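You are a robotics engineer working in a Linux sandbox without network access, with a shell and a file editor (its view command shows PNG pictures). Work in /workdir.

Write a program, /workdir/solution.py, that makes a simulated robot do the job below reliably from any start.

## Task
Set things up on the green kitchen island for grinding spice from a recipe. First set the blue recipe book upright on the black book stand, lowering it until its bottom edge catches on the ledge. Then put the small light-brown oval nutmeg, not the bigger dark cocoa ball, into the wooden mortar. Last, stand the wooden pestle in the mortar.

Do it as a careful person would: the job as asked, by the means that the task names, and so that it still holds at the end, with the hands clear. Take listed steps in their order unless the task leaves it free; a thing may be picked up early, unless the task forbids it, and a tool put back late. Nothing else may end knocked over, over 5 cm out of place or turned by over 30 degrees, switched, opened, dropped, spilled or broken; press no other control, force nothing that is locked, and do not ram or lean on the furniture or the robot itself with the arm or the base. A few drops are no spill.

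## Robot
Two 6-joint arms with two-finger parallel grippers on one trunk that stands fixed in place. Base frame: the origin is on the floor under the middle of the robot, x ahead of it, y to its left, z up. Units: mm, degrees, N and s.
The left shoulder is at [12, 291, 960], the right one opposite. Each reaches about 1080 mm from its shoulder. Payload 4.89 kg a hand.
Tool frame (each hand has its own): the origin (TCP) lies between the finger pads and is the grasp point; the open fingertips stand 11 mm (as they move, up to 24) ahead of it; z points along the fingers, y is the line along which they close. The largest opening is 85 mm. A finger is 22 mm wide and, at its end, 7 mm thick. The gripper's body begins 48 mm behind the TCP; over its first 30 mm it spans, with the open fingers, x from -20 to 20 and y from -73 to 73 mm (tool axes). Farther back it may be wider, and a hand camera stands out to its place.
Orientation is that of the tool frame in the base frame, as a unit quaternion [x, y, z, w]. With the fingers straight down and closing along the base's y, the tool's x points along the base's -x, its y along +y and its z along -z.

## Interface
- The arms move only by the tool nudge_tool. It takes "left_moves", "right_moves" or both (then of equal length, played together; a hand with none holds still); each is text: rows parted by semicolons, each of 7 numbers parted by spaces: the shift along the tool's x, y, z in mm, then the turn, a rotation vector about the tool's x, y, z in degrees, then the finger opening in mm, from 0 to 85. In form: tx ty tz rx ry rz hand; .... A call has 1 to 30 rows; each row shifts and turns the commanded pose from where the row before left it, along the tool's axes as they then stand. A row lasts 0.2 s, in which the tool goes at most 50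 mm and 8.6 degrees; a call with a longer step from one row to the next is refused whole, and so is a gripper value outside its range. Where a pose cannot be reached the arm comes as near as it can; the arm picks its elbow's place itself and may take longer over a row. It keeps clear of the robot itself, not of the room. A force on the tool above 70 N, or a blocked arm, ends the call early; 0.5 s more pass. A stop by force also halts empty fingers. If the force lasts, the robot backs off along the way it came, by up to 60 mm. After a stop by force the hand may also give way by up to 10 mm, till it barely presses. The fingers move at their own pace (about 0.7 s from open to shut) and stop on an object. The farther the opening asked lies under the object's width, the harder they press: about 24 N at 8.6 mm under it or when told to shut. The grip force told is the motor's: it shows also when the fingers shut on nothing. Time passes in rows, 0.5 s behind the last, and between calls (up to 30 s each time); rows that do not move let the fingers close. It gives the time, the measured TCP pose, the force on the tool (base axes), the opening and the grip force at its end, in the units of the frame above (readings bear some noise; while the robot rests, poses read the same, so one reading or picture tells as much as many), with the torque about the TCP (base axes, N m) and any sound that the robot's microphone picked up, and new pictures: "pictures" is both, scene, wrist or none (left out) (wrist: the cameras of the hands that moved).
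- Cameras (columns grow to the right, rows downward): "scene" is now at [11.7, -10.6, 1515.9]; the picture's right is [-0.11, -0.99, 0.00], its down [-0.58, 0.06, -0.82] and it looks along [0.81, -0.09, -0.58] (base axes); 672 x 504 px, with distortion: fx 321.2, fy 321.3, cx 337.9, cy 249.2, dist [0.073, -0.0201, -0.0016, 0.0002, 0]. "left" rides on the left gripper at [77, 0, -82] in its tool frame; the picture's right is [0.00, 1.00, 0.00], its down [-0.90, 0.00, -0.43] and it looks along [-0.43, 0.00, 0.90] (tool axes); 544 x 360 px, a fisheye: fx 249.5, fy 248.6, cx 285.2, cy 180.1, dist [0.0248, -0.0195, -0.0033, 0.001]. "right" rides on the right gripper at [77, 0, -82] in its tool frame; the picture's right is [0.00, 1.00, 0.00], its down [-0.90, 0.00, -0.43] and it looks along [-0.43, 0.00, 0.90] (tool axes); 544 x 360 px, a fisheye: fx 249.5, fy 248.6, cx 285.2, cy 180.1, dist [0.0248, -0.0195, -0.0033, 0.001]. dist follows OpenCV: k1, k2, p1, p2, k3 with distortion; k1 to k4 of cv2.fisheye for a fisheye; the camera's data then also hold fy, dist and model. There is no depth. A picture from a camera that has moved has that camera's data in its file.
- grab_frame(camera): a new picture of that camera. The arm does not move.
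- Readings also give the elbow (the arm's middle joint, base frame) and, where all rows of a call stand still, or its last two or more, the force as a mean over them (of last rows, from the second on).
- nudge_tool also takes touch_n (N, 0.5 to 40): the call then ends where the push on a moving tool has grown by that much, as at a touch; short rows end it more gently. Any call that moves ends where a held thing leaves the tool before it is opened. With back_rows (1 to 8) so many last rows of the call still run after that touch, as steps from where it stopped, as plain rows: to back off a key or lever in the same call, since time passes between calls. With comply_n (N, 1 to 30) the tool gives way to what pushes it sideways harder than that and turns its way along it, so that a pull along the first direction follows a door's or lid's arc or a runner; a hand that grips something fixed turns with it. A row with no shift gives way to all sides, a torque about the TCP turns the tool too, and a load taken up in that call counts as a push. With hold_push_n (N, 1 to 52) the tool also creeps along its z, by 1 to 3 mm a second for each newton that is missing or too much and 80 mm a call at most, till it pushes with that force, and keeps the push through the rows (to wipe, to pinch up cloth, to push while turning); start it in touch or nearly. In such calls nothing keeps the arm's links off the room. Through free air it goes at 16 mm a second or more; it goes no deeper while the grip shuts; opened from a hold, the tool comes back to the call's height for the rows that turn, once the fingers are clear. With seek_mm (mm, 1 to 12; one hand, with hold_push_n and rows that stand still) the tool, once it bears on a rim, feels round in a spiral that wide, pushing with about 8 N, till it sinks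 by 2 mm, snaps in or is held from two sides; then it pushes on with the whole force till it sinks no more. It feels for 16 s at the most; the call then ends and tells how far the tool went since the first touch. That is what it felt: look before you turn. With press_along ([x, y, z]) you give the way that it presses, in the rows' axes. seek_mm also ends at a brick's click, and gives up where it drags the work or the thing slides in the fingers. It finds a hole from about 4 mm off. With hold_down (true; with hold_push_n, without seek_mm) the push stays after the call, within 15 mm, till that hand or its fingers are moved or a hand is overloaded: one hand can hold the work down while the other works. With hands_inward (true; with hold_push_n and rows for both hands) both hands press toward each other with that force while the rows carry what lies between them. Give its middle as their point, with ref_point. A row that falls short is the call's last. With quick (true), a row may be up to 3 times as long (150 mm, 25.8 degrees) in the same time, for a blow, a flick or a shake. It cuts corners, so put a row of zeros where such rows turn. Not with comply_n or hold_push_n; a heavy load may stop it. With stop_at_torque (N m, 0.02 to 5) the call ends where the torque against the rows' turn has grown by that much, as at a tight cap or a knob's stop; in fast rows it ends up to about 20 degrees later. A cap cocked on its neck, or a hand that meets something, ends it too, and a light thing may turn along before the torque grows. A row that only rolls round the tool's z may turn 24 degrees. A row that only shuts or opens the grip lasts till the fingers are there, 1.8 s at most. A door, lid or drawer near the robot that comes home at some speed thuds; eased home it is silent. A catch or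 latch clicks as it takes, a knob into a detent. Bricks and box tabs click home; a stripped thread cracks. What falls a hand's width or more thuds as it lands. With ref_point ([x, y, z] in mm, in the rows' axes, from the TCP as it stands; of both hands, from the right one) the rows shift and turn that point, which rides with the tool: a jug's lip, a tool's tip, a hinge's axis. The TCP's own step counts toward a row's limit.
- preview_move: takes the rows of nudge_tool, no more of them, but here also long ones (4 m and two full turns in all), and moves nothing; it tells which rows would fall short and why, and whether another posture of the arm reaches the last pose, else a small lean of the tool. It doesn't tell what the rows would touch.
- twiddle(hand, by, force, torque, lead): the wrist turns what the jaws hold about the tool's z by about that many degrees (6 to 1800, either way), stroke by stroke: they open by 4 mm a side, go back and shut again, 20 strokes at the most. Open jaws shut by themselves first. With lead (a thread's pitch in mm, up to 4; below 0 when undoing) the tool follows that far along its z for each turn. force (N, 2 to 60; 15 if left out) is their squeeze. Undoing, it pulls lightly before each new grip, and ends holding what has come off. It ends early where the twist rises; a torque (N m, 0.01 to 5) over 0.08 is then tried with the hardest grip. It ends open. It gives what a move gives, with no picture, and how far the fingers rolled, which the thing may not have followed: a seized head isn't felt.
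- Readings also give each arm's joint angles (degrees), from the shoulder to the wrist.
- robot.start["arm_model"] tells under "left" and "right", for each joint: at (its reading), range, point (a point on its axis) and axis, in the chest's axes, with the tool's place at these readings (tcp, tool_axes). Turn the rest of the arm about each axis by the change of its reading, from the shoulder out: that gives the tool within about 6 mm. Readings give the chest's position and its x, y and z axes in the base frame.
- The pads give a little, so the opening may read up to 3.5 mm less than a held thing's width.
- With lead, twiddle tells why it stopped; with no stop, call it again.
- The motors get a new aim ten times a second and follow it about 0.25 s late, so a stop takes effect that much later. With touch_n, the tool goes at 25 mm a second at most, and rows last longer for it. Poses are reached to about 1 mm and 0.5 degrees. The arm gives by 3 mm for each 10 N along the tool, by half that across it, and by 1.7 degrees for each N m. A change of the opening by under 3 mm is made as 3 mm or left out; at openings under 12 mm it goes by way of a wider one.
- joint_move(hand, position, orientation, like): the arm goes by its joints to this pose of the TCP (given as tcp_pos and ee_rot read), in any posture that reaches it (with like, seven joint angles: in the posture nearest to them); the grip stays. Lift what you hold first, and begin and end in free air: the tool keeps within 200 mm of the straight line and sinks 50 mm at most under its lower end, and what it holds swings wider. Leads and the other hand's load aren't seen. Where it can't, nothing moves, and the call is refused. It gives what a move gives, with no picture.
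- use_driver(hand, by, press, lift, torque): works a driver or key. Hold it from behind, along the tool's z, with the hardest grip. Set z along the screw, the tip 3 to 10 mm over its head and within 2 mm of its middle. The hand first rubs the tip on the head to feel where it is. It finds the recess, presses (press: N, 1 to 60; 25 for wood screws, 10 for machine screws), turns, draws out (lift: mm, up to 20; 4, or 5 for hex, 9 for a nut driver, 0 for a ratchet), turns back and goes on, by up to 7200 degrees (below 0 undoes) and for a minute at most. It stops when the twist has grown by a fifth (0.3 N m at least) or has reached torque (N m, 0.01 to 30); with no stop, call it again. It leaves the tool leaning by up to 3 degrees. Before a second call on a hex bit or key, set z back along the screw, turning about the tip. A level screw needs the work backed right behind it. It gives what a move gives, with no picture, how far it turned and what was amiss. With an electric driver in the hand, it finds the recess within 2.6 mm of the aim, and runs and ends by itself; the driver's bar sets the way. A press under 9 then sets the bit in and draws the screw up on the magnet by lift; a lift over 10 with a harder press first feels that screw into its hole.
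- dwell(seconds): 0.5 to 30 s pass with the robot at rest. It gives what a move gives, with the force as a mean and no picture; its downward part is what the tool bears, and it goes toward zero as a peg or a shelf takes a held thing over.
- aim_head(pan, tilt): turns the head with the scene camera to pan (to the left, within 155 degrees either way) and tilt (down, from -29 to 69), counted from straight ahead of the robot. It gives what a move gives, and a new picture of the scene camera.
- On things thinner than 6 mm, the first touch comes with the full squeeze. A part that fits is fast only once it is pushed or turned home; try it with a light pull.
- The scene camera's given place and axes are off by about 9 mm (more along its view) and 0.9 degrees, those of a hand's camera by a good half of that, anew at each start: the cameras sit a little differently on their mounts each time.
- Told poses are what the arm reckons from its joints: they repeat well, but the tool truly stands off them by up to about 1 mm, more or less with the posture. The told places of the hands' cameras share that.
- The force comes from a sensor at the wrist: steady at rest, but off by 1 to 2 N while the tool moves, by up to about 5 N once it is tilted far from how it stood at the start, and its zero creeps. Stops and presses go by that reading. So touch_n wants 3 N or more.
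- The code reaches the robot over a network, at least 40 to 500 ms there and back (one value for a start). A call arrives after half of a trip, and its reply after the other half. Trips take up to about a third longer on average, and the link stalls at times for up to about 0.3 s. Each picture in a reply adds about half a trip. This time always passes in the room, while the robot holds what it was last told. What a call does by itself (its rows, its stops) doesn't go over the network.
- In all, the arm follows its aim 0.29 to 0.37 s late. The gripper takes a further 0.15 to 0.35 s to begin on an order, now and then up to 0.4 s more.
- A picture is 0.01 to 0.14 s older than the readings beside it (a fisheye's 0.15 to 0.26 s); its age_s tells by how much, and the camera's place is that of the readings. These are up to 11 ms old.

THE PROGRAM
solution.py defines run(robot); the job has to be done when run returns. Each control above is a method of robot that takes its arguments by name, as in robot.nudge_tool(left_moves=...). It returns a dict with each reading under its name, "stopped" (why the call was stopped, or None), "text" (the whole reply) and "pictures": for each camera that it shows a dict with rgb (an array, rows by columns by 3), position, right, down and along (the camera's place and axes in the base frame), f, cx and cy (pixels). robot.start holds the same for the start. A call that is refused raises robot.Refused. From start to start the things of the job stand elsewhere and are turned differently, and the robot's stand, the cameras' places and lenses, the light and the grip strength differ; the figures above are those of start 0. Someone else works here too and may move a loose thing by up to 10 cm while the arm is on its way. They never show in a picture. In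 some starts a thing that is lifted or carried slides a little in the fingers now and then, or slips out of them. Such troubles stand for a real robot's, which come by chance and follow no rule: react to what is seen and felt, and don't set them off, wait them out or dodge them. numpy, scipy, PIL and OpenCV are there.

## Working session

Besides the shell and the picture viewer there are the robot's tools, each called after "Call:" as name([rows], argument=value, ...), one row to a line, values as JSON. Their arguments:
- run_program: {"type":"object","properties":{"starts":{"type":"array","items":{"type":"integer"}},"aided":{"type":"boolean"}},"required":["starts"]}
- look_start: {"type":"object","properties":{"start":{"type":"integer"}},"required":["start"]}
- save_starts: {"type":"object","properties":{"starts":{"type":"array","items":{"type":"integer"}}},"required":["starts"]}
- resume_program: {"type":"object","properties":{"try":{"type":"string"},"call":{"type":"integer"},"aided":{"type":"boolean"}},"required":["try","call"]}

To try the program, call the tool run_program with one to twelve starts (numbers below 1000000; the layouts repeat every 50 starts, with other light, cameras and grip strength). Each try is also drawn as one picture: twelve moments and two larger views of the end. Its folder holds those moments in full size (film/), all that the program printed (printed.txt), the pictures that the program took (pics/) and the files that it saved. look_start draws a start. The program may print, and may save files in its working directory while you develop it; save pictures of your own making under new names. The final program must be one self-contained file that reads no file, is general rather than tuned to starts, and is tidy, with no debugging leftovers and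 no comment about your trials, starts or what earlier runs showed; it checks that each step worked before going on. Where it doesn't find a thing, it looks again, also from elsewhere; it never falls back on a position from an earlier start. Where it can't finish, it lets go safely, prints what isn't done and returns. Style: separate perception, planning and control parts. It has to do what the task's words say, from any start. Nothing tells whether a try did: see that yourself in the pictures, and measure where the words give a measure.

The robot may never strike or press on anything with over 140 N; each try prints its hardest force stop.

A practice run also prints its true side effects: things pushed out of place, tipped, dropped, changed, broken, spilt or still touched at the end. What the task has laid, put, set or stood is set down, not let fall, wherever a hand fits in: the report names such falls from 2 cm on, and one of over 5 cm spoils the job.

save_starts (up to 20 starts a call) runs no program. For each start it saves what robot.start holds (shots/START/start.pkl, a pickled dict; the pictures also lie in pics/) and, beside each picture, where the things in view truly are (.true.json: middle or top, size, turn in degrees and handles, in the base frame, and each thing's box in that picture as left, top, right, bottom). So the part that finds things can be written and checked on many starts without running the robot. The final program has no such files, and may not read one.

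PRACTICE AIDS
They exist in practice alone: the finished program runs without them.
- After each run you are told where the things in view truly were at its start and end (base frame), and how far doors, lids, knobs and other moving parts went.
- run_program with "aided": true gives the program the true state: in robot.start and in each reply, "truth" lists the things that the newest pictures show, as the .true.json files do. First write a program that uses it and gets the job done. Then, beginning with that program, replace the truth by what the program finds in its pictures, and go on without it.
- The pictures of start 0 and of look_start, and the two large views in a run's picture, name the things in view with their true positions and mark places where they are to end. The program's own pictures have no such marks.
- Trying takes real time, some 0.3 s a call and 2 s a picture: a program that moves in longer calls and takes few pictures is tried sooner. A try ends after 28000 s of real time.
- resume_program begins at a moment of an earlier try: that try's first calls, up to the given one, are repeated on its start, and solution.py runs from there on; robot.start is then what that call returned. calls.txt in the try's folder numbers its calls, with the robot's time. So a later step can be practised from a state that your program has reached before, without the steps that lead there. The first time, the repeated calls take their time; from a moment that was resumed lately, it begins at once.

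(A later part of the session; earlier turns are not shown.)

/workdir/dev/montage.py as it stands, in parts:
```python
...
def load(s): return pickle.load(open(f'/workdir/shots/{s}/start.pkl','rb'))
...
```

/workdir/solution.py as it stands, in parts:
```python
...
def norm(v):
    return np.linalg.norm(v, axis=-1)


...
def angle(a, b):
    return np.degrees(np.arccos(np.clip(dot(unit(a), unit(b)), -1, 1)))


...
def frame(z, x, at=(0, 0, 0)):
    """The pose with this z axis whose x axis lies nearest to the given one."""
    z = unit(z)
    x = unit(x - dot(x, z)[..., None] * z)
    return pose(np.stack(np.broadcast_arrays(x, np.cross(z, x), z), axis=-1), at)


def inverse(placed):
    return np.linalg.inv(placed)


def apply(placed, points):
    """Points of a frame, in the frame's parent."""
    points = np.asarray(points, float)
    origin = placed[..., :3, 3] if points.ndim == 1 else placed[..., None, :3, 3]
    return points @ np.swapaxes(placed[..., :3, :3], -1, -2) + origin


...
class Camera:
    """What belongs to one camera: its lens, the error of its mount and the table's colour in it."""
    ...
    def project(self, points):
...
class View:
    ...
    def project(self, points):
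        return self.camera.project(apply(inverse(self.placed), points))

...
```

Call:
run_program(starts=[333,334,335,336,337,338,339,350,351,352,353,362])

```text
start 333: the program ran to its end; ended at 278 s after 110 calls; force stops 0; side effects: none; picture: runs/041_start333/film.png
truly, at the start (base frame, mm): recipe book middle [638.0, -340.0, 1048.0], turned -90.0 degrees; book stand middle [862.0, -2.0, 1041.0], turned -100.0 degrees; nutmeg middle [522.0, 115.0, 950.0], turned 16.0 degrees; wooden mortar middle [771.0, 262.0, 993.0], turned -100.0 degrees; pestle middle [809.0, 413.0, 961.0], turned -180.0 degrees
truly, at the end (base frame, mm): recipe book middle [863.0, -9.0, 1059.0], turned -101.0 degrees; book stand middle [862.0, -2.0, 1041.0], turned -101.0 degrees; nutmeg middle [773.0, 288.0, 990.0], turned 103.0 degrees; wooden mortar middle [771.0, 262.0, 993.0], turned -99.0 degrees; pestle middle [777.0, 241.0, 1075.0], turned -144.0 degrees; soup pot middle [580.0, -340.0, 1020.0], turned 90.0 degrees
truly, parts that move: left island drawer slides from 0 (shut) to 343 (open) mm: 0 at the start, 0 to 0 on the way, 0 at the end

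start 334: the program ran to its end; ended at 385 s after 140 calls; force stops 0; side effects: none; picture: runs/041_start334/film.png
truly, at the start (base frame, mm): recipe book middle [638.0, -340.0, 1048.0], turned -90.0 degrees; book stand middle [859.0, -13.0, 1041.0], turned 80.0 degrees; nutmeg middle [588.0, 92.0, 950.0], turned 98.0 degrees; wooden mortar middle [729.0, 253.0, 993.0], turned -107.0 degrees; pestle middle [809.0, 413.0, 961.0], turned -180.0 degrees
truly, at the end (base frame, mm): recipe book middle [854.0, -10.0, 1060.0], turned 80.0 degrees; book stand middle [858.0, -13.0, 1041.0], turned 80.0 degrees; nutmeg middle [726.0, 274.0, 989.0], turned 90.0 degrees; wooden mortar middle [729.0, 253.0, 993.0], turned -107.0 degrees; pestle middle [739.0, 235.0, 1075.0], turned -152.0 degrees; soup pot middle [580.0, -340.0, 1020.0], turned 90.0 degrees
truly, parts that move: left island drawer slides from 0 (shut) to 343 (open) mm: 0 at the start, 0 to 0 on the way, 0 at the end
Trying again: the pestle slipped out of the fingers.

start 335: the program ran to its end; ended at 309 s after 113 calls; force stops 0; side effects: none; picture: runs/041_start335/film.png
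truly, at the start (base frame, mm): recipe book middle [638.0, -290.0, 1048.0], turned -90.0 degrees; book stand middle [851.0, 36.0, 1041.0], turned -1.0 degrees; nutmeg middle [663.0, -2.0, 950.0], turned 29.0 degrees; wooden mortar middle [741.0, 309.0, 993.0], turned 45.0 degrees; pestle middle [809.0, 464.0, 961.0], turned -180.0 degrees
truly, at the end (base frame, mm): recipe book middle [848.0, 39.0, 1059.0], turned -1.0 degrees; book stand middle [851.0, 37.0, 1041.0], turned -1.0 degrees; nutmeg middle [725.0, 289.0, 990.0], turned 67.0 degrees; wooden mortar middle [741.0, 309.0, 993.0], turned 45.0 degrees; pestle middle [752.0, 328.0, 1075.0], turned 0.0 degrees; soup pot middle [580.0, -290.0, 1020.0], turned 90.0 degrees; cocoa ball middle [570.0, 330.0, 956.0], turned 90.0 degrees
truly, parts that move: left island drawer slides from 0 (shut) to 343 (open) mm: 0 at the start, 0 to 0 on the way, 0 at the end

start 336: the program ran to its end; ended at 400 s after 134 calls; force stops 0; side effects: none; picture: runs/041_start336/film.png
truly, at the start (base frame, mm): recipe book middle [688.0, -390.0, 1048.0], turned -90.0 degrees; book stand middle [842.0, -99.0, 1041.0], turned -78.0 degrees; nutmeg middle [647.0, -134.0, 950.0], turned -132.0 degrees; wooden mortar middle [788.0, 167.0, 993.0], turned 108.0 degrees; pestle middle [859.0, 364.0, 961.0], turned -180.0 degrees
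truly, at the end (base frame, mm): recipe book middle [846.0, -93.0, 1060.0], turned -78.0 degrees; book stand middle [843.0, -99.0, 1041.0], turned -78.0 degrees; wooden mortar middle [788.0, 167.0, 993.0], turned 108.0 degrees; pestle middle [769.0, 178.0, 1075.0], turned 65.0 degrees; soup pot middle [630.0, -390.0, 1020.0], turned 90.0 degrees
truly, parts that move: left island drawer slides from 0 (shut) to 343 (open) mm: 0 at the start, 0 to 0 on the way, 0 at the end

start 337: the program ran to its end; ended at 300 s after 114 calls; force stops 0; side effects: none; picture: runs/041_start337/film.png
truly, at the start (base frame, mm): recipe book middle [588.0, -340.0, 1048.0], turned -90.0 degrees; book stand middle [783.0, -50.0, 1041.0], turned 97.0 degrees; nutmeg middle [429.0, 333.0, 950.0], turned 174.0 degrees; wooden mortar middle [689.0, 241.0, 993.0], turned -29.0 degrees; pestle middle [759.0, 413.0, 961.0], turned -180.0 degrees
truly, at the end (base frame, mm): recipe book middle [778.0, -51.0, 1060.0], turned 97.0 degrees; book stand middle [782.0, -50.0, 1041.0], turned 97.0 degrees; nutmeg middle [664.0, 246.0, 989.0], turned 107.0 degrees; wooden mortar middle [689.0, 241.0, 993.0], turned -29.0 degrees; pestle middle [705.0, 226.0, 1075.0], turned -80.0 degrees; soup pot middle [530.0, -340.0, 1020.0], turned 90.0 degrees; lid middle [710.0, 520.0, 1052.0], turned -100.0 degrees; cocoa ball middle [520.0, 280.0, 956.0], turned 90.0 degrees

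start 338: the program ran to its end; ended at 312 s after 112 calls; force stops 0; side effects: none; picture: runs/041_start338/film.png
truly, at the start (base frame, mm): recipe book middle [638.0, -340.0, 1048.0], turned -90.0 degrees; book stand middle [731.0, 0.0, 1041.0], turned -118.0 degrees; nutmeg middle [483.0, 212.0, 950.0], turned 107.0 degrees; wooden mortar middle [768.0, 266.0, 993.0], turned 35.0 degrees; pestle middle [809.0, 413.0, 961.0], turned -180.0 degrees
truly, at the end (base frame, mm): recipe book middle [731.0, -4.0, 1059.0], turned -118.0 degrees; book stand middle [731.0, 0.0, 1041.0], turned -118.0 degrees; nutmeg middle [745.0, 257.0, 990.0], turned 16.0 degrees; wooden mortar middle [768.0, 266.0, 993.0], turned 35.0 degrees; pestle middle [779.0, 285.0, 1075.0], turned -9.0 degrees; soup pot middle [580.0, -340.0, 1020.0], turned 90.0 degrees

start 339: the program ran to its end; ended at 272 s after 110 calls; force stops 0; side effects: none; picture: runs/041_start339/film.png
truly, at the start (base frame, mm): recipe book middle [638.0, -340.0, 1048.0], turned -90.0 degrees; book stand middle [840.0, -51.0, 1041.0], turned -118.0 degrees; nutmeg middle [595.0, -33.0, 950.0], turned -104.0 degrees; wooden mortar middle [702.0, 230.0, 993.0], turned -159.0 degrees; pestle middle [809.0, 413.0, 961.0], turned -180.0 degrees
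truly, at the end (base frame, mm): recipe book middle [843.0, -55.0, 1060.0], turned -118.0 degrees; book stand middle [841.0, -52.0, 1041.0], turned -118.0 degrees; nutmeg middle [724.0, 242.0, 989.0], turned -130.0 degrees; wooden mortar middle [702.0, 230.0, 993.0], turned -159.0 degrees; pestle middle [683.0, 218.0, 1075.0], turned 155.0 degrees; soup pot middle [580.0, -340.0, 1020.0], turned 90.0 degrees
truly, parts that move: left island drawer slides from 0 (shut) to 343 (open) mm: 0 at the start, 0 to 0 on the way, 0 at the end

start 350: the program ran to its end; ended at 303 s after 106 calls; force stops 0; side effects: none; picture: runs/041_start350/film.png
truly, at the start (base frame, mm): recipe book middle [638.0, -390.0, 1048.0], turned -90.0 degrees; book stand middle [843.0, -108.0, 1041.0], turned -102.0 degrees; nutmeg middle [558.0, -122.0, 950.0], turned 120.0 degrees; wooden mortar middle [735.0, 166.0, 993.0], turned 107.0 degrees; pestle middle [809.0, 363.0, 961.0], turned -180.0 degrees
truly, at the end (base frame, mm): recipe book middle [847.0, -113.0, 1060.0], turned -101.0 degrees; book stand middle [844.0, -108.0, 1041.0], turned -101.0 degrees; wooden mortar middle [735.0, 166.0, 993.0], turned 107.0 degrees; pestle middle [720.0, 181.0, 1075.0], turned 62.0 degrees; soup pot middle [580.0, -390.0, 1020.0], turned 90.0 degrees
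truly, parts that move: left island drawer slides from 0 (shut) to 343 (open) mm: 0 at the start, 0 to 0 on the way, 0 at the end

start 351: the program ran to its end; ended at 343 s after 115 calls; force stops 0; side effects: none; picture: runs/041_start351/film.png
truly, at the start (base frame, mm): recipe book middle [638.0, -340.0, 1048.0], turned -90.0 degrees; book stand middle [848.0, 0.0, 1041.0], turned -155.0 degrees; nutmeg middle [613.0, -27.0, 950.0], turned -88.0 degrees; wooden mortar middle [742.0, 206.0, 993.0], turned 90.0 degrees; pestle middle [809.0, 414.0, 961.0], turned -180.0 degrees
truly, at the end (base frame, mm): recipe book middle [846.0, -4.0, 1059.0], turned -155.0 degrees; book stand middle [848.0, 0.0, 1041.0], turned -155.0 degrees; wooden mortar middle [742.0, 206.0, 993.0], turned 90.0 degrees; pestle middle [748.0, 222.0, 1075.0], turned 35.0 degrees; soup pot middle [580.0, -340.0, 1020.0], turned 90.0 degrees
truly, parts that move: left island drawer slides from 0 (shut) to 343 (open) mm: 0 at the start, 0 to 0 on the way, 0 at the end

start 352: the program ran to its end; ended at 288 s after 108 calls; force stops 0; side effects: none; picture: runs/041_start352/film.png
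truly, at the start (base frame, mm): recipe book middle [638.0, -390.0, 1048.0], turned -90.0 degrees; book stand middle [696.0, -73.0, 1041.0], turned -49.0 degrees; nutmeg middle [510.0, 307.0, 950.0], turned 47.0 degrees; wooden mortar middle [768.0, 196.0, 993.0], turned 57.0 degrees; pestle middle [809.0, 363.0, 961.0], turned -180.0 degrees
truly, at the end (base frame, mm): recipe book middle [696.0, -70.0, 1059.0], turned -49.0 degrees; book stand middle [696.0, -73.0, 1041.0], turned -49.0 degrees; nutmeg middle [766.0, 173.0, 989.0], turned 52.0 degrees; wooden mortar middle [768.0, 196.0, 993.0], turned 57.0 degrees; pestle middle [776.0, 216.0, 1075.0], turned -104.0 degrees; soup pot middle [580.0, -390.0, 1020.0], turned 90.0 degrees

start 353: the program ran to its end; ended at 313 s after 112 calls; force stops 0; side effects: none; picture: runs/041_start353/film.png
truly, at the start (base frame, mm): recipe book middle [638.0, -340.0, 1048.0], turned -90.0 degrees; book stand middle [725.0, -18.0, 1041.0], turned -100.0 degrees; nutmeg middle [494.0, 337.0, 950.0], turned 81.0 degrees; wooden mortar middle [701.0, 231.0, 993.0], turned -143.0 degrees; pestle middle [809.0, 413.0, 961.0], turned -180.0 degrees
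truly, at the end (base frame, mm): recipe book middle [727.0, -21.0, 1059.0], turned -100.0 degrees; book stand middle [726.0, -18.0, 1041.0], turned -100.0 degrees; nutmeg middle [724.0, 244.0, 990.0], turned 40.0 degrees; wooden mortar middle [701.0, 231.0, 993.0], turned -143.0 degrees; pestle middle [686.0, 215.0, 1075.0], turned 171.0 degrees; soup pot middle [580.0, -340.0, 1020.0], turned 90.0 degrees
truly, parts that move: left island drawer slides from 0 (shut) to 343 (open) mm: 0 at the start, 0 to 0 on the way, 0 at the end

start 362: the program ran to its end; ended at 355 s after 128 calls; force stops 0; side effects: none; picture: runs/041_start362/film.png
truly, at the start (base frame, mm): recipe book middle [688.0, -340.0, 1048.0], turned -90.0 degrees; book stand middle [903.0, -6.0, 1041.0], turned -176.0 degrees; nutmeg middle [528.0, 136.0, 950.0], turned -108.0 degrees; wooden mortar middle [841.0, 293.0, 993.0], turned -92.0 degrees; pestle middle [859.0, 413.0, 961.0], turned -180.0 degrees
truly, at the end (base frame, mm): recipe book middle [897.0, -10.0, 1059.0], turned -176.0 degrees; book stand middle [903.0, -7.0, 1041.0], turned -176.0 degrees; nutmeg middle [838.0, 318.0, 989.0], turned -81.0 degrees; wooden mortar middle [841.0, 293.0, 993.0], turned -92.0 degrees; pestle middle [851.0, 273.0, 1075.0], turned -136.0 degrees; soup pot middle [631.0, -340.0, 1020.0], turned 90.0 degrees
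truly, parts that move: left island drawer slides from 0 (shut) to 343 (open) mm: 0 at the start, 0 to 0 on the way, 0 at the end
```

```bash
cd /workdir; md5sum solution.py; ls runs/041_start336 runs/041_start336/film; ls runs/041_start336/pics | tail -8; cat runs/041_start336/pics/$(ls runs/041_start336/pics | grep json | tail -1)
```

```text
977159d28e2f71c26ba9a635918830a2  solution.py
runs/041_start336:
calls.txt
film
film.png
pics
printed.txt
solution.py

runs/041_start336/film:
00_0s.png
01_23s.png
02_43s.png
03_82s.png
04_108s.png
05_134s.png
06_166s.png
07_195s.png
08_240s.png
09_299s.png
10_356s.png
11_400s.png
158_left.json
158_left.png
161_right.json
161_right.png
164_right.json
164_right.png
165_left.json
165_left.png
{"position": [723.4, 292.7, 1248.9], "right": [-0.9405, -0.3396, -0.0131], "down": [-0.2694, 0.7684, -0.5805], "along": [0.2071, -0.5424, -0.8142], "f": 249.5, "cx": 285.2, "cy": 180.1, "fy": 248.6, "dist": [0.0248, -0.0195, -0.0033, 0.001], "model": "fisheye", "age_s": 0.203}
```

```bash
cd /workdir && cat > dev/inmortar.py <<'E'
"""inmortar.py out.png run:x:y ... : crops of the mortar from the last pictures of each run"""
import sys,glob,json,cv2,numpy as np
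sys.path.insert(0,'/workdir')
import solution as S
rows=[]
for a in sys.argv[2:]:
    run,x,y=a.split(':'); p=np.array([float(x),float(y),1010]); tiles=[]
    for j in sorted(glob.glob(f'/workdir/runs/{run}/pics/*.json'))[::-1]:
        if 'true' in j: continue
        d=json.load(open(j))
        if d.get('model')!='fisheye': continue
        T=S.frame(d['along'],np.array(d['right'],float),d['position']); q=S.apply(S.inverse(T),p)
        if q[2]<60 or S.angle(T[:3,3]-p,S.Z)>55: continue
        u=S.Camera(d).project(q); r=int(250*95/S.norm(q))
        if not(20<u[0]<524 and 20<u[1]<340): continue
        im=cv2.getRectSubPix(cv2.imread(j[:-5]+'.png'),(2*r,2*r),tuple(map(float,u)))
        im=(255*(cv2.resize(im,(240,240),interpolation=cv2.INTER_CUBIC)/255.)**0.65).astype(np.uint8)
        cv2.putText(im,run[-3:]+' '+j.split('/')[-1][:-5],(3,14),0,0.45,(0,255,255),1); tiles.append(im)
        if len(tiles)==5: break
    tiles+=[np.zeros((240,240,3),np.uint8)]*(5-len(tiles)); rows.append(np.hstack(tiles[::-1]))
cv2.imwrite(sys.argv[1],np.vstack(rows))
E
python dev/inmortar.py /tmp/m041.png 041_start336:788:167 041_start350:735:166 041_start351:742:206
```

```text
(no output)
```

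View /tmp/m041.png

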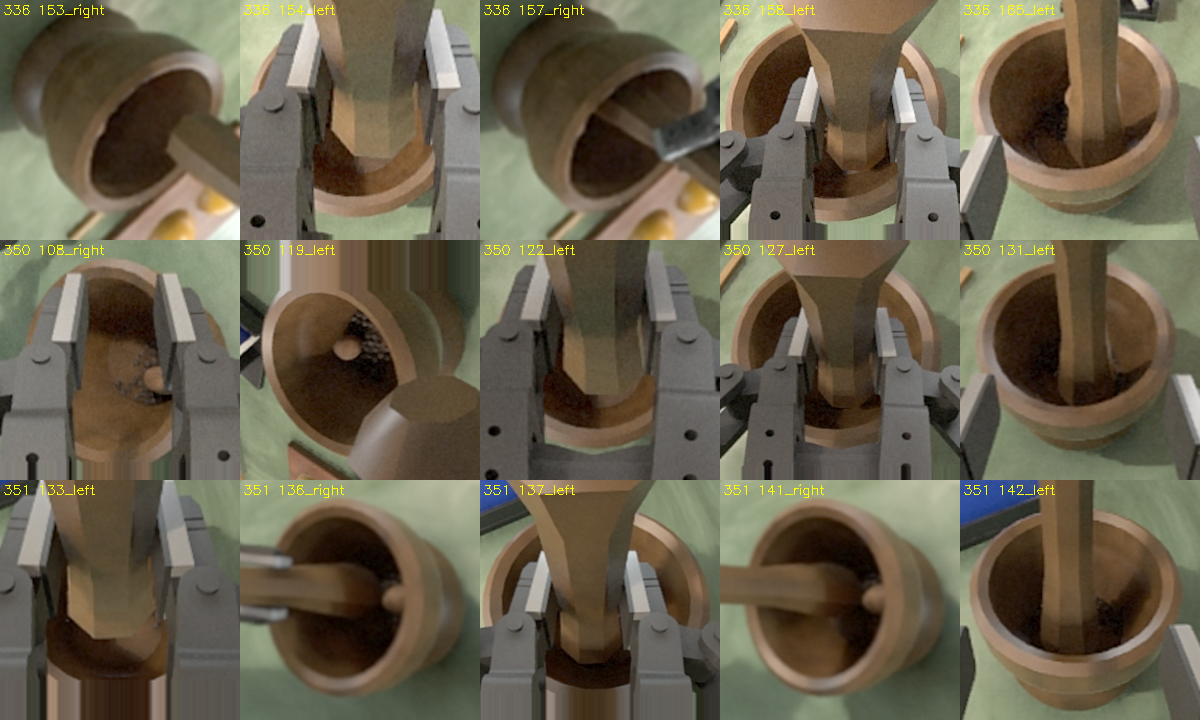

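Call:
run_program(starts=[40,41,42,43,44,45,46,47,48,49])

```text
start 40: the program ran to its end; ended at 348 s after 115 calls; force stops 0; side effects: none; picture: runs/042_start40/film.png
truly, at the start (base frame, mm): recipe book middle [638.0, -340.0, 1048.0], turned -90.0 degrees; book stand middle [822.0, -4.0, 1041.0], turned 31.0 degrees; nutmeg middle [527.0, -49.0, 950.0], turned -5.0 degrees; wooden mortar middle [754.0, 269.0, 993.0], turned -54.0 degrees; pestle middle [809.0, 413.0, 961.0], turned -180.0 degrees
truly, at the end (base frame, mm): recipe book middle [818.0, -4.0, 1059.0], turned 31.0 degrees; book stand middle [822.0, -4.0, 1041.0], turned 31.0 degrees; nutmeg middle [727.0, 283.0, 989.0], turned -25.0 degrees; wooden mortar middle [754.0, 269.0, 993.0], turned -54.0 degrees; pestle middle [767.0, 254.0, 1075.0], turned -103.0 degrees; soup pot middle [580.0, -340.0, 1020.0], turned 90.0 degrees
truly, parts that move: left island drawer slides from 0 (shut) to 343 (open) mm: 0 at the start, 0 to 0 on the way, 0 at the end

start 41: the program ran to its end; ended at 324 s after 127 calls; force stops 0; side effects: none; picture: runs/042_start41/film.png
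truly, at the start (base frame, mm): recipe book middle [688.0, -340.0, 1048.0], turned -90.0 degrees; book stand middle [995.0, -67.0, 1041.0], turned -152.0 degrees; nutmeg middle [503.0, 187.0, 950.0], turned 166.0 degrees; wooden mortar middle [786.0, 189.0, 993.0], turned 120.0 degrees; pestle middle [859.0, 414.0, 961.0], turned -180.0 degrees
truly, at the end (base frame, mm): recipe book middle [994.0, -74.0, 1060.0], turned -152.0 degrees; book stand middle [996.0, -68.0, 1041.0], turned -152.0 degrees; wooden mortar middle [786.0, 189.0, 993.0], turned 120.0 degrees; pestle middle [774.0, 208.0, 1075.0], turned 72.0 degrees; soup pot middle [630.0, -340.0, 1020.0], turned 90.0 degrees
truly, parts that move: left island drawer slides from 0 (shut) to 343 (open) mm: 0 at the start, 0 to 0 on the way, 0 at the end

start 42: the program ran to its end; ended at 318 s after 116 calls; force stops 0; side effects: none; picture: runs/042_start42/film.png
truly, at the start (base frame, mm): recipe book middle [588.0, -390.0, 1048.0], turned -90.0 degrees; book stand middle [659.0, -94.0, 1041.0], turned -123.0 degrees; nutmeg middle [450.0, 263.0, 950.0], turned 65.0 degrees; wooden mortar middle [690.0, 198.0, 993.0], turned -61.0 degrees; pestle middle [759.0, 363.0, 961.0], turned -180.0 degrees; cocoa ball middle [520.0, 230.0, 956.0], turned 90.0 degrees
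truly, at the end (base frame, mm): recipe book middle [611.0, -98.0, 1060.0], turned -125.0 degrees; book stand middle [608.0, -97.0, 1041.0], turned -125.0 degrees; nutmeg middle [674.0, 209.0, 989.0], turned -33.0 degrees; wooden mortar middle [690.0, 198.0, 993.0], turned -61.0 degrees; pestle middle [706.0, 183.0, 1075.0], turned -106.0 degrees; soup pot middle [530.0, -390.0, 1020.0], turned 90.0 degrees; lid middle [710.0, 470.0, 1052.0], turned -100.0 degrees
Trying again: the left arm did not get there: stopped in row 2 (left hand): the held thing left the tool; the commanded pose is now the measured one.

start 43: the program ran to its end; ended at 313 s after 124 calls; force stops 0; side effects: none; picture: runs/042_start43/film.png
truly, at the start (base frame, mm): recipe book middle [688.0, -340.0, 1048.0], turned -90.0 degrees; book stand middle [988.0, -57.0, 1041.0], turned -1.0 degrees; nutmeg middle [726.0, 166.0, 950.0], turned -153.0 degrees; wooden mortar middle [826.0, 294.0, 993.0], turned 7.0 degrees; pestle middle [859.0, 414.0, 961.0], turned -180.0 degrees
truly, at the end (base frame, mm): recipe book middle [983.0, -54.0, 1059.0], turned -1.0 degrees; book stand middle [988.0, -56.0, 1041.0], turned -1.0 degrees; nutmeg middle [803.0, 284.0, 989.0], turned -154.0 degrees; wooden mortar middle [825.0, 294.0, 993.0], turned 6.0 degrees; pestle middle [847.0, 298.0, 1075.0], turned -41.0 degrees; soup pot middle [630.0, -340.0, 1020.0], turned 90.0 degrees
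truly, parts that move: left island drawer slides from 0 (shut) to 343 (open) mm: 0 at the start, 0 to 0 on the way, 0 at the end

start 44: the program ran to its end; ended at 324 s after 131 calls; force stops 0; side effects: none; picture: runs/042_start44/film.png
truly, at the start (base frame, mm): recipe book middle [588.0, -290.0, 1048.0], turned -90.0 degrees; book stand middle [808.0, -7.0, 1041.0], turned -67.0 degrees; nutmeg middle [482.0, 430.0, 950.0], turned 100.0 degrees; wooden mortar middle [683.0, 234.0, 993.0], turned 57.0 degrees; pestle middle [759.0, 463.0, 961.0], turned -180.0 degrees
truly, at the end (base frame, mm): recipe book middle [808.0, -1.0, 1059.0], turned -67.0 degrees; book stand middle [809.0, -7.0, 1041.0], turned -67.0 degrees; nutmeg middle [668.0, 219.0, 989.0], turned 74.0 degrees; wooden mortar middle [683.0, 234.0, 993.0], turned 57.0 degrees; pestle middle [690.0, 255.0, 1075.0], turned 12.0 degrees; soup pot middle [530.0, -290.0, 1020.0], turned 90.0 degrees; cocoa ball middle [520.0, 330.0, 956.0], turned 90.0 degrees; lid middle [710.0, 570.0, 1052.0], turned -100.0 degrees
truly, parts that move: left island drawer slides from 0 (shut) to 343 (open) mm: 0 at the start, 0 to 0 on the way, 0 at the end
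Trying again: the pestle slipped out of the fingers.
Trying again: the pestle slipped out of the fingers.

start 45: the program ran to its end; ended at 323 s after 120 calls; force stops 0; side effects: none; picture: runs/042_start45/film.png
truly, at the start (base frame, mm): recipe book middle [688.0, -340.0, 1048.0], turned -90.0 degrees; book stand middle [853.0, -56.0, 1041.0], turned -176.0 degrees; nutmeg middle [663.0, -36.0, 950.0], turned 79.0 degrees; wooden mortar middle [768.0, 172.0, 993.0], turned 16.0 degrees; pestle middle [859.0, 414.0, 961.0], turned -180.0 degrees
truly, at the end (base frame, mm): recipe book middle [850.0, -59.0, 1059.0], turned -176.0 degrees; book stand middle [853.0, -57.0, 1041.0], turned -176.0 degrees; nutmeg middle [751.0, 158.0, 989.0], turned 33.0 degrees; wooden mortar middle [768.0, 172.0, 993.0], turned 16.0 degrees; pestle middle [784.0, 176.0, 1075.0], turned 57.0 degrees; soup pot middle [630.0, -340.0, 1020.0], turned 90.0 degrees
truly, parts that move: left island drawer slides from 0 (shut) to 343 (open) mm: 0 at the start, 0 to 0 on the way, 0 at the end

start 46: the program ran to its end; ended at 383 s after 120 calls; force stops 0; side effects: none; picture: runs/042_start46/film.png
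truly, at the start (base frame, mm): recipe book middle [638.0, -340.0, 1048.0], turned -90.0 degrees; book stand middle [767.0, 29.0, 1041.0], turned 3.0 degrees; nutmeg middle [610.0, 86.0, 950.0], turned -175.0 degrees; wooden mortar middle [750.0, 212.0, 993.0], turned 173.0 degrees; pestle middle [809.0, 413.0, 961.0], turned -180.0 degrees
truly, at the end (base frame, mm): recipe book middle [765.0, 31.0, 1059.0], turned 3.0 degrees; book stand middle [767.0, 29.0, 1041.0], turned 3.0 degrees; wooden mortar middle [750.0, 212.0, 993.0], turned 173.0 degrees; pestle middle [728.0, 215.0, 1075.0], turned 125.0 degrees; soup pot middle [580.0, -340.0, 1020.0], turned 90.0 degrees
truly, parts that move: left island drawer slides from 0 (shut) to 343 (open) mm: 0 at the start, 0 to 0 on the way, 0 at the end
Trying again: there is no free way for the arm.

start 47: the program ran to its end; ended at 301 s after 113 calls; force stops 0; side effects: none; picture: runs/042_start47/film.png
truly, at the start (base frame, mm): recipe book middle [638.0, -340.0, 1048.0], turned -90.0 degrees; book stand middle [824.0, -24.0, 1041.0], turned 18.0 degrees; nutmeg middle [515.0, 180.0, 950.0], turned -102.0 degrees; wooden mortar middle [792.0, 180.0, 993.0], turned 70.0 degrees; pestle middle [809.0, 414.0, 961.0], turned -180.0 degrees
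truly, at the end (base frame, mm): recipe book middle [821.0, -22.0, 1059.0], turned 18.0 degrees; book stand middle [824.0, -24.0, 1041.0], turned 18.0 degrees; nutmeg middle [794.0, 153.0, 989.0], turned -107.0 degrees; wooden mortar middle [792.0, 180.0, 993.0], turned 69.0 degrees; pestle middle [796.0, 202.0, 1075.0], turned 23.0 degrees; soup pot middle [580.0, -340.0, 1020.0], turned 90.0 degrees
truly, parts that move: left island drawer slides from 0 (shut) to 343 (open) mm: 0 at the start, 0 to 0 on the way, 0 at the end

start 48: the program ran to its end; ended at 281 s after 108 calls; force stops 0; side effects: none; picture: runs/042_start48/film.png
truly, at the start (base frame, mm): recipe book middle [638.0, -340.0, 1048.0], turned -90.0 degrees; book stand middle [797.0, -11.0, 1041.0], turned 113.0 degrees; nutmeg middle [649.0, 337.0, 950.0], turned -2.0 degrees; wooden mortar middle [704.0, 192.0, 993.0], turned -100.0 degrees; pestle middle [809.0, 414.0, 961.0], turned -180.0 degrees
truly, at the end (base frame, mm): recipe book middle [792.0, -12.0, 1060.0], turned 113.0 degrees; book stand middle [796.0, -11.0, 1041.0], turned 113.0 degrees; nutmeg middle [702.0, 217.0, 989.0], turned -157.0 degrees; wooden mortar middle [704.0, 192.0, 993.0], turned -100.0 degrees; pestle middle [707.0, 172.0, 1075.0], turned -146.0 degrees; soup pot middle [580.0, -340.0, 1020.0], turned 90.0 degrees
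truly, parts that move: left island drawer slides from 0 (shut) to 343 (open) mm: 0 at the start, 0 to 0 on the way, 0 at the end

start 49: the program ran to its end; ended at 385 s after 140 calls; force stops 0; side effects: none; picture: runs/042_start49/film.png
truly, at the start (base frame, mm): recipe book middle [638.0, -390.0, 1048.0], turned -90.0 degrees; book stand middle [881.0, -76.0, 1041.0], turned 24.0 degrees; nutmeg middle [620.0, -66.0, 950.0], turned 87.0 degrees; wooden mortar middle [742.0, 218.0, 993.0], turned -55.0 degrees; pestle middle [809.0, 363.0, 961.0], turned -180.0 degrees
truly, at the end (base frame, mm): recipe book middle [878.0, -75.0, 1059.0], turned 24.0 degrees; book stand middle [881.0, -76.0, 1041.0], turned 24.0 degrees; nutmeg middle [746.0, 234.0, 988.0], turned 62.0 degrees; wooden mortar middle [742.0, 218.0, 993.0], turned -55.0 degrees; pestle middle [754.0, 201.0, 1075.0], turned -102.0 degrees; soup pot middle [580.0, -390.0, 1020.0], turned 90.0 degrees
truly, parts that move: left island drawer slides from 0 (shut) to 343 (open) mm: 0 at the start, 0 to 0 on the way, 0 at the end
Trying again: the recipe book did not come down on the book stand as it should.
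Trying again: no hand can take the recipe book where it lies.
```

```bash
cd /workdir; cp solution.py solution_042.py; python dev/inmortar.py /tmp/m042.png 042_start41:786:189 042_start46:750:212 042_start42:690:198; cat runs/042_start42/printed.txt; grep -v grab runs/042_start42/calls.txt | awk '{printf "%s:%s:%s ", $1,$2,substr($4,1,1)}'
```

```text
Trying again: the left arm did not get there: stopped in row 2 (left hand): the held thing left the tool; the commanded pose is now the measured one.
1:3.6:n 3:8.3:n 5:11.9:n 7:15.6:n 9:19.3:n 11:23.0:n 13:28.5:n 14:31.6:n 16:36.3:n 18:39.8:n 20:43.5:n 22:47.2:n 24:51.0:n 26:56.5:n 27:76.1:n 28:80.7:n 29:87.5:n 32:94.1:n 33:95.8:n 34:102.8:n 35:109.1:n 36:114.0:n 37:119.6:n 40:125.0:n 43:130.0:n 44:132.1:n 47:136.2:n 48:140.7:n 51:146.3:n 52:151.2:n 53:158.7:n 56:166.5:n 57:168.4:n 58:169.9:n 59:171.6:n 60:172.9:n 61:174.7:n 62:176.2:n 63:177.9:n 64:179.6:n 65:181.3:n 66:183.6:n 67:184.5:n 68:187.3:d 69:190.6:n 71:195.9:n 73:205.5:n 74:208.7:n 75:216.6:n 76:217.6:n 79:225.7:n 80:227.3:n 83:233.8:n 84:236.5:n 87:238.8:n 88:243.3:n 91:246.7:n 92:251.1:n 93:254.8:n 96:262.6:n 97:264.1:n 98:266.2:n 99:271.3:n 100:275.4:n 101:280.2:n 104:287.0:n 107:294.6:n 108:297.2:n 111:302.0:n 112:306.5:n 115:312.1:n 116:317.7:n 
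```

View /tmp/m042.png

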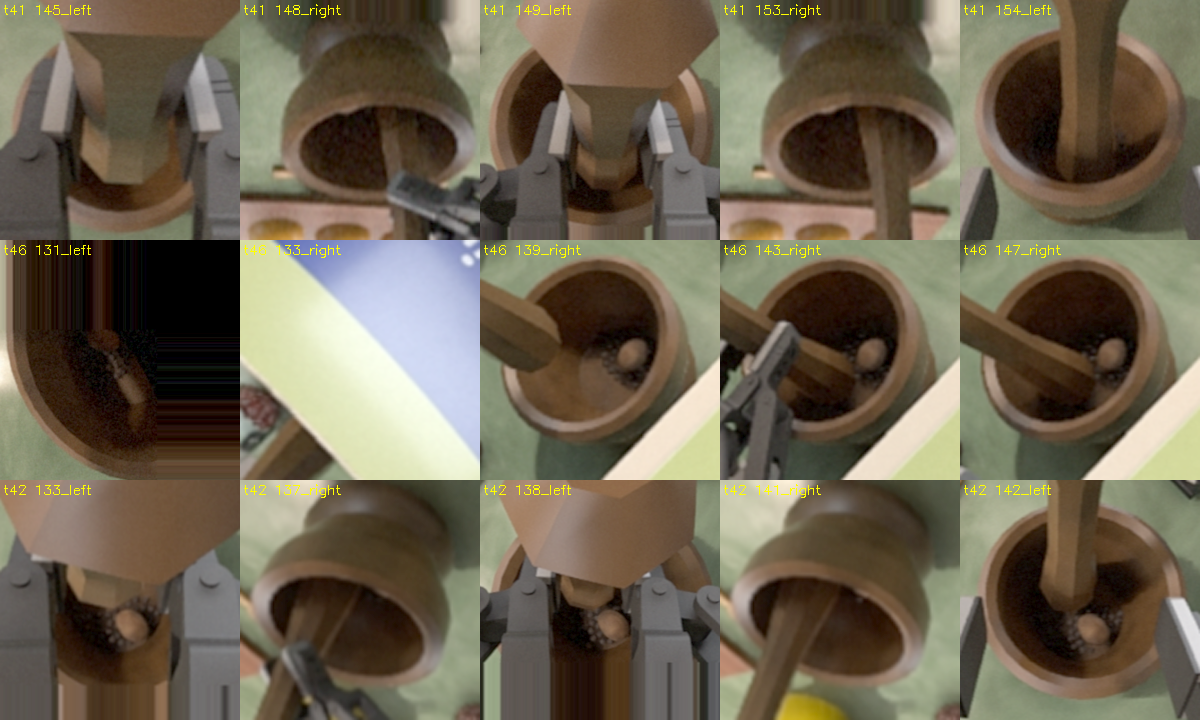

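View /workdir/runs/042_start42/film.png

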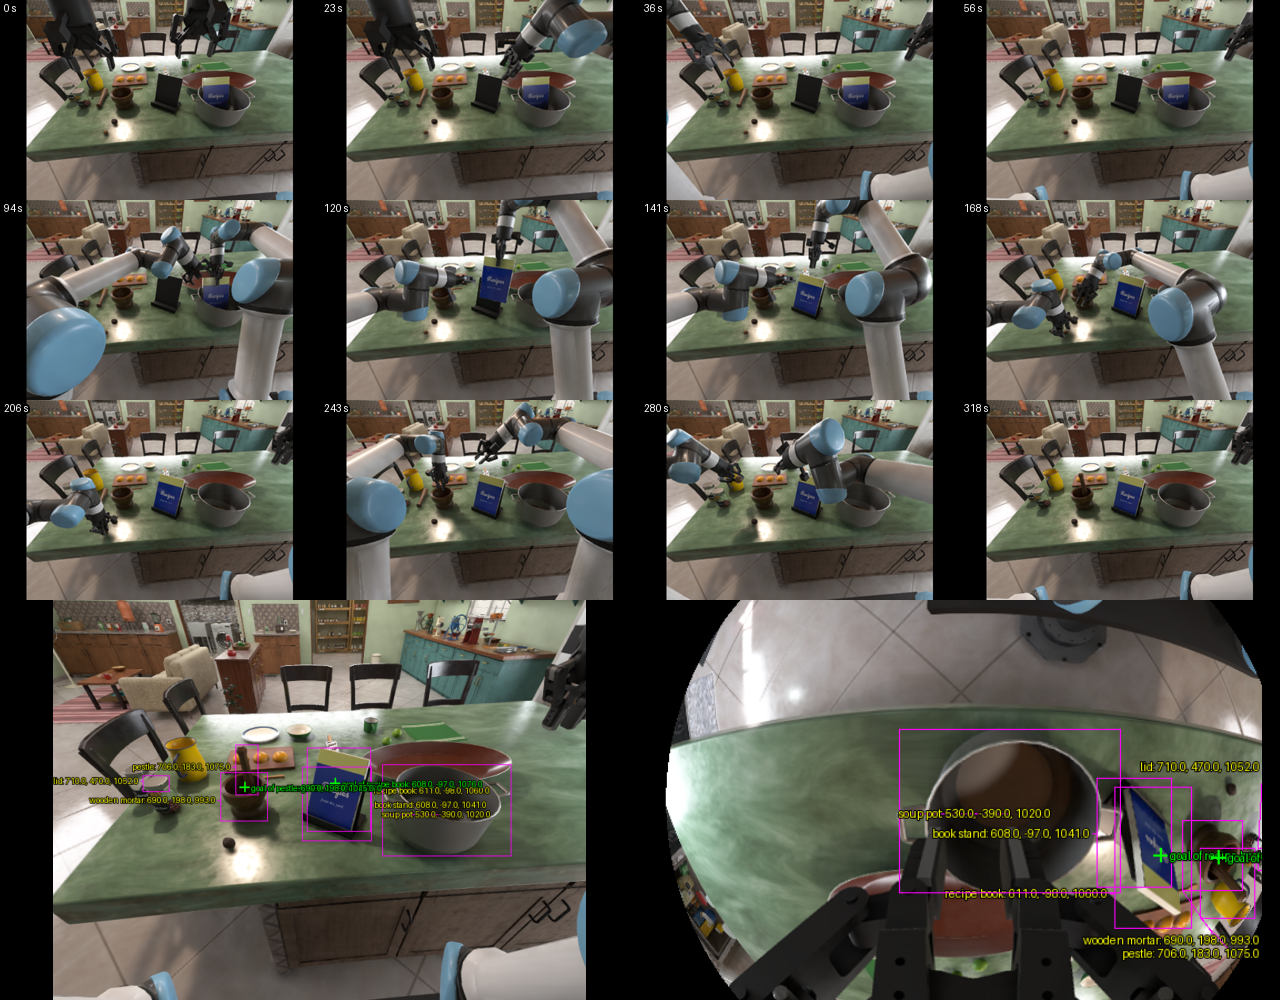

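View /workdir/runs/042_start49/film.png

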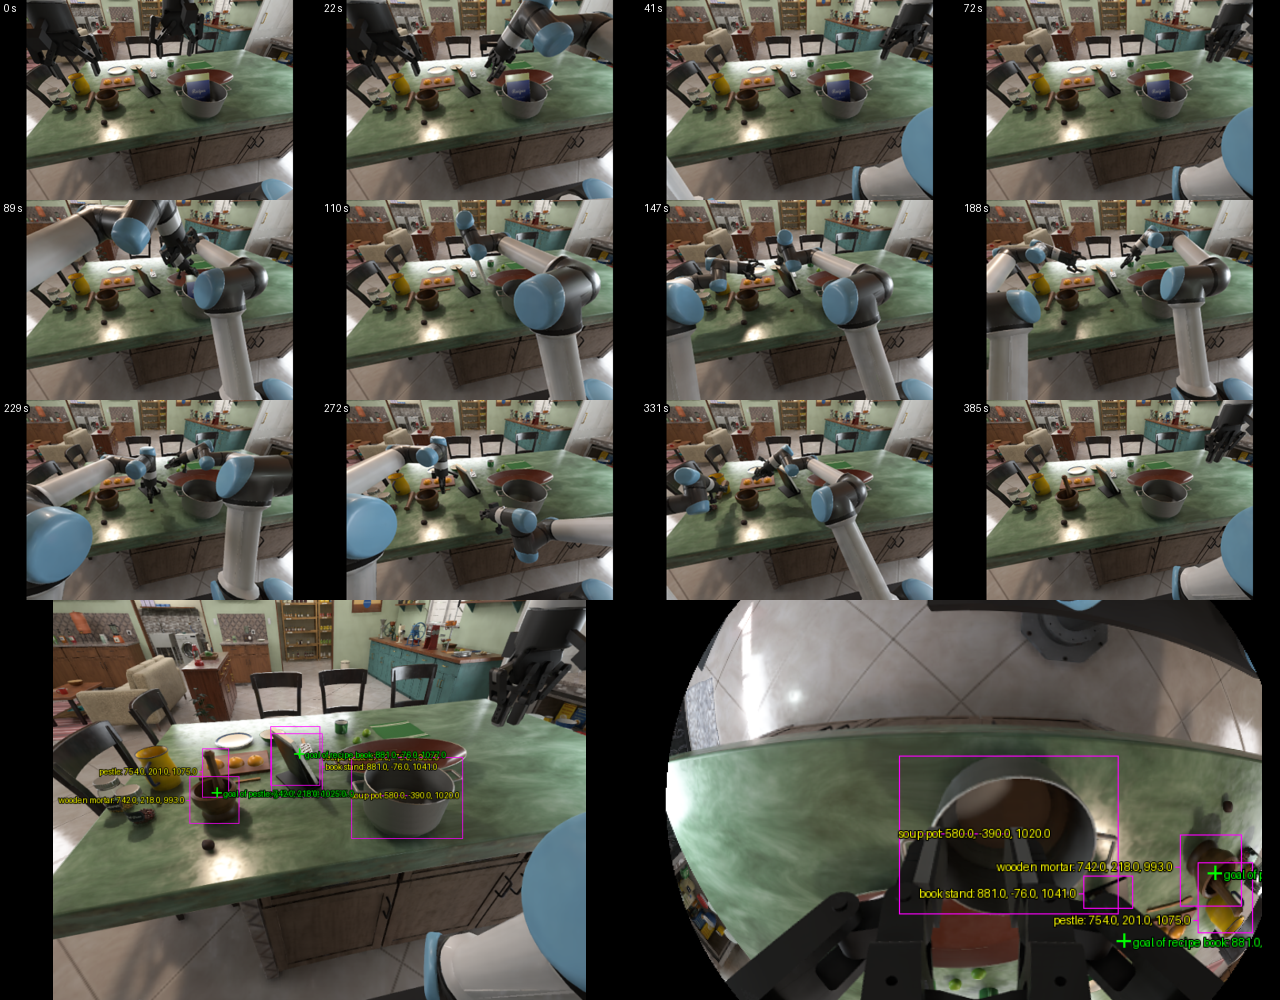

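```bash
cd /workdir && sed -e 's/len(tiles)==5/len(tiles)==15/; s/(5-len(tiles)); rows.append(np.hstack(tiles\[::-1\]))/(15-len(tiles)); rows+=[np.hstack(tiles[::-1][i:i+5]) for i in (0,5,10)]/' dev/inmortar.py > dev/inmortar15.py && python dev/inmortar15.py /tmp/m41.png 042_start41:786:189
```

```text
(no output)
```

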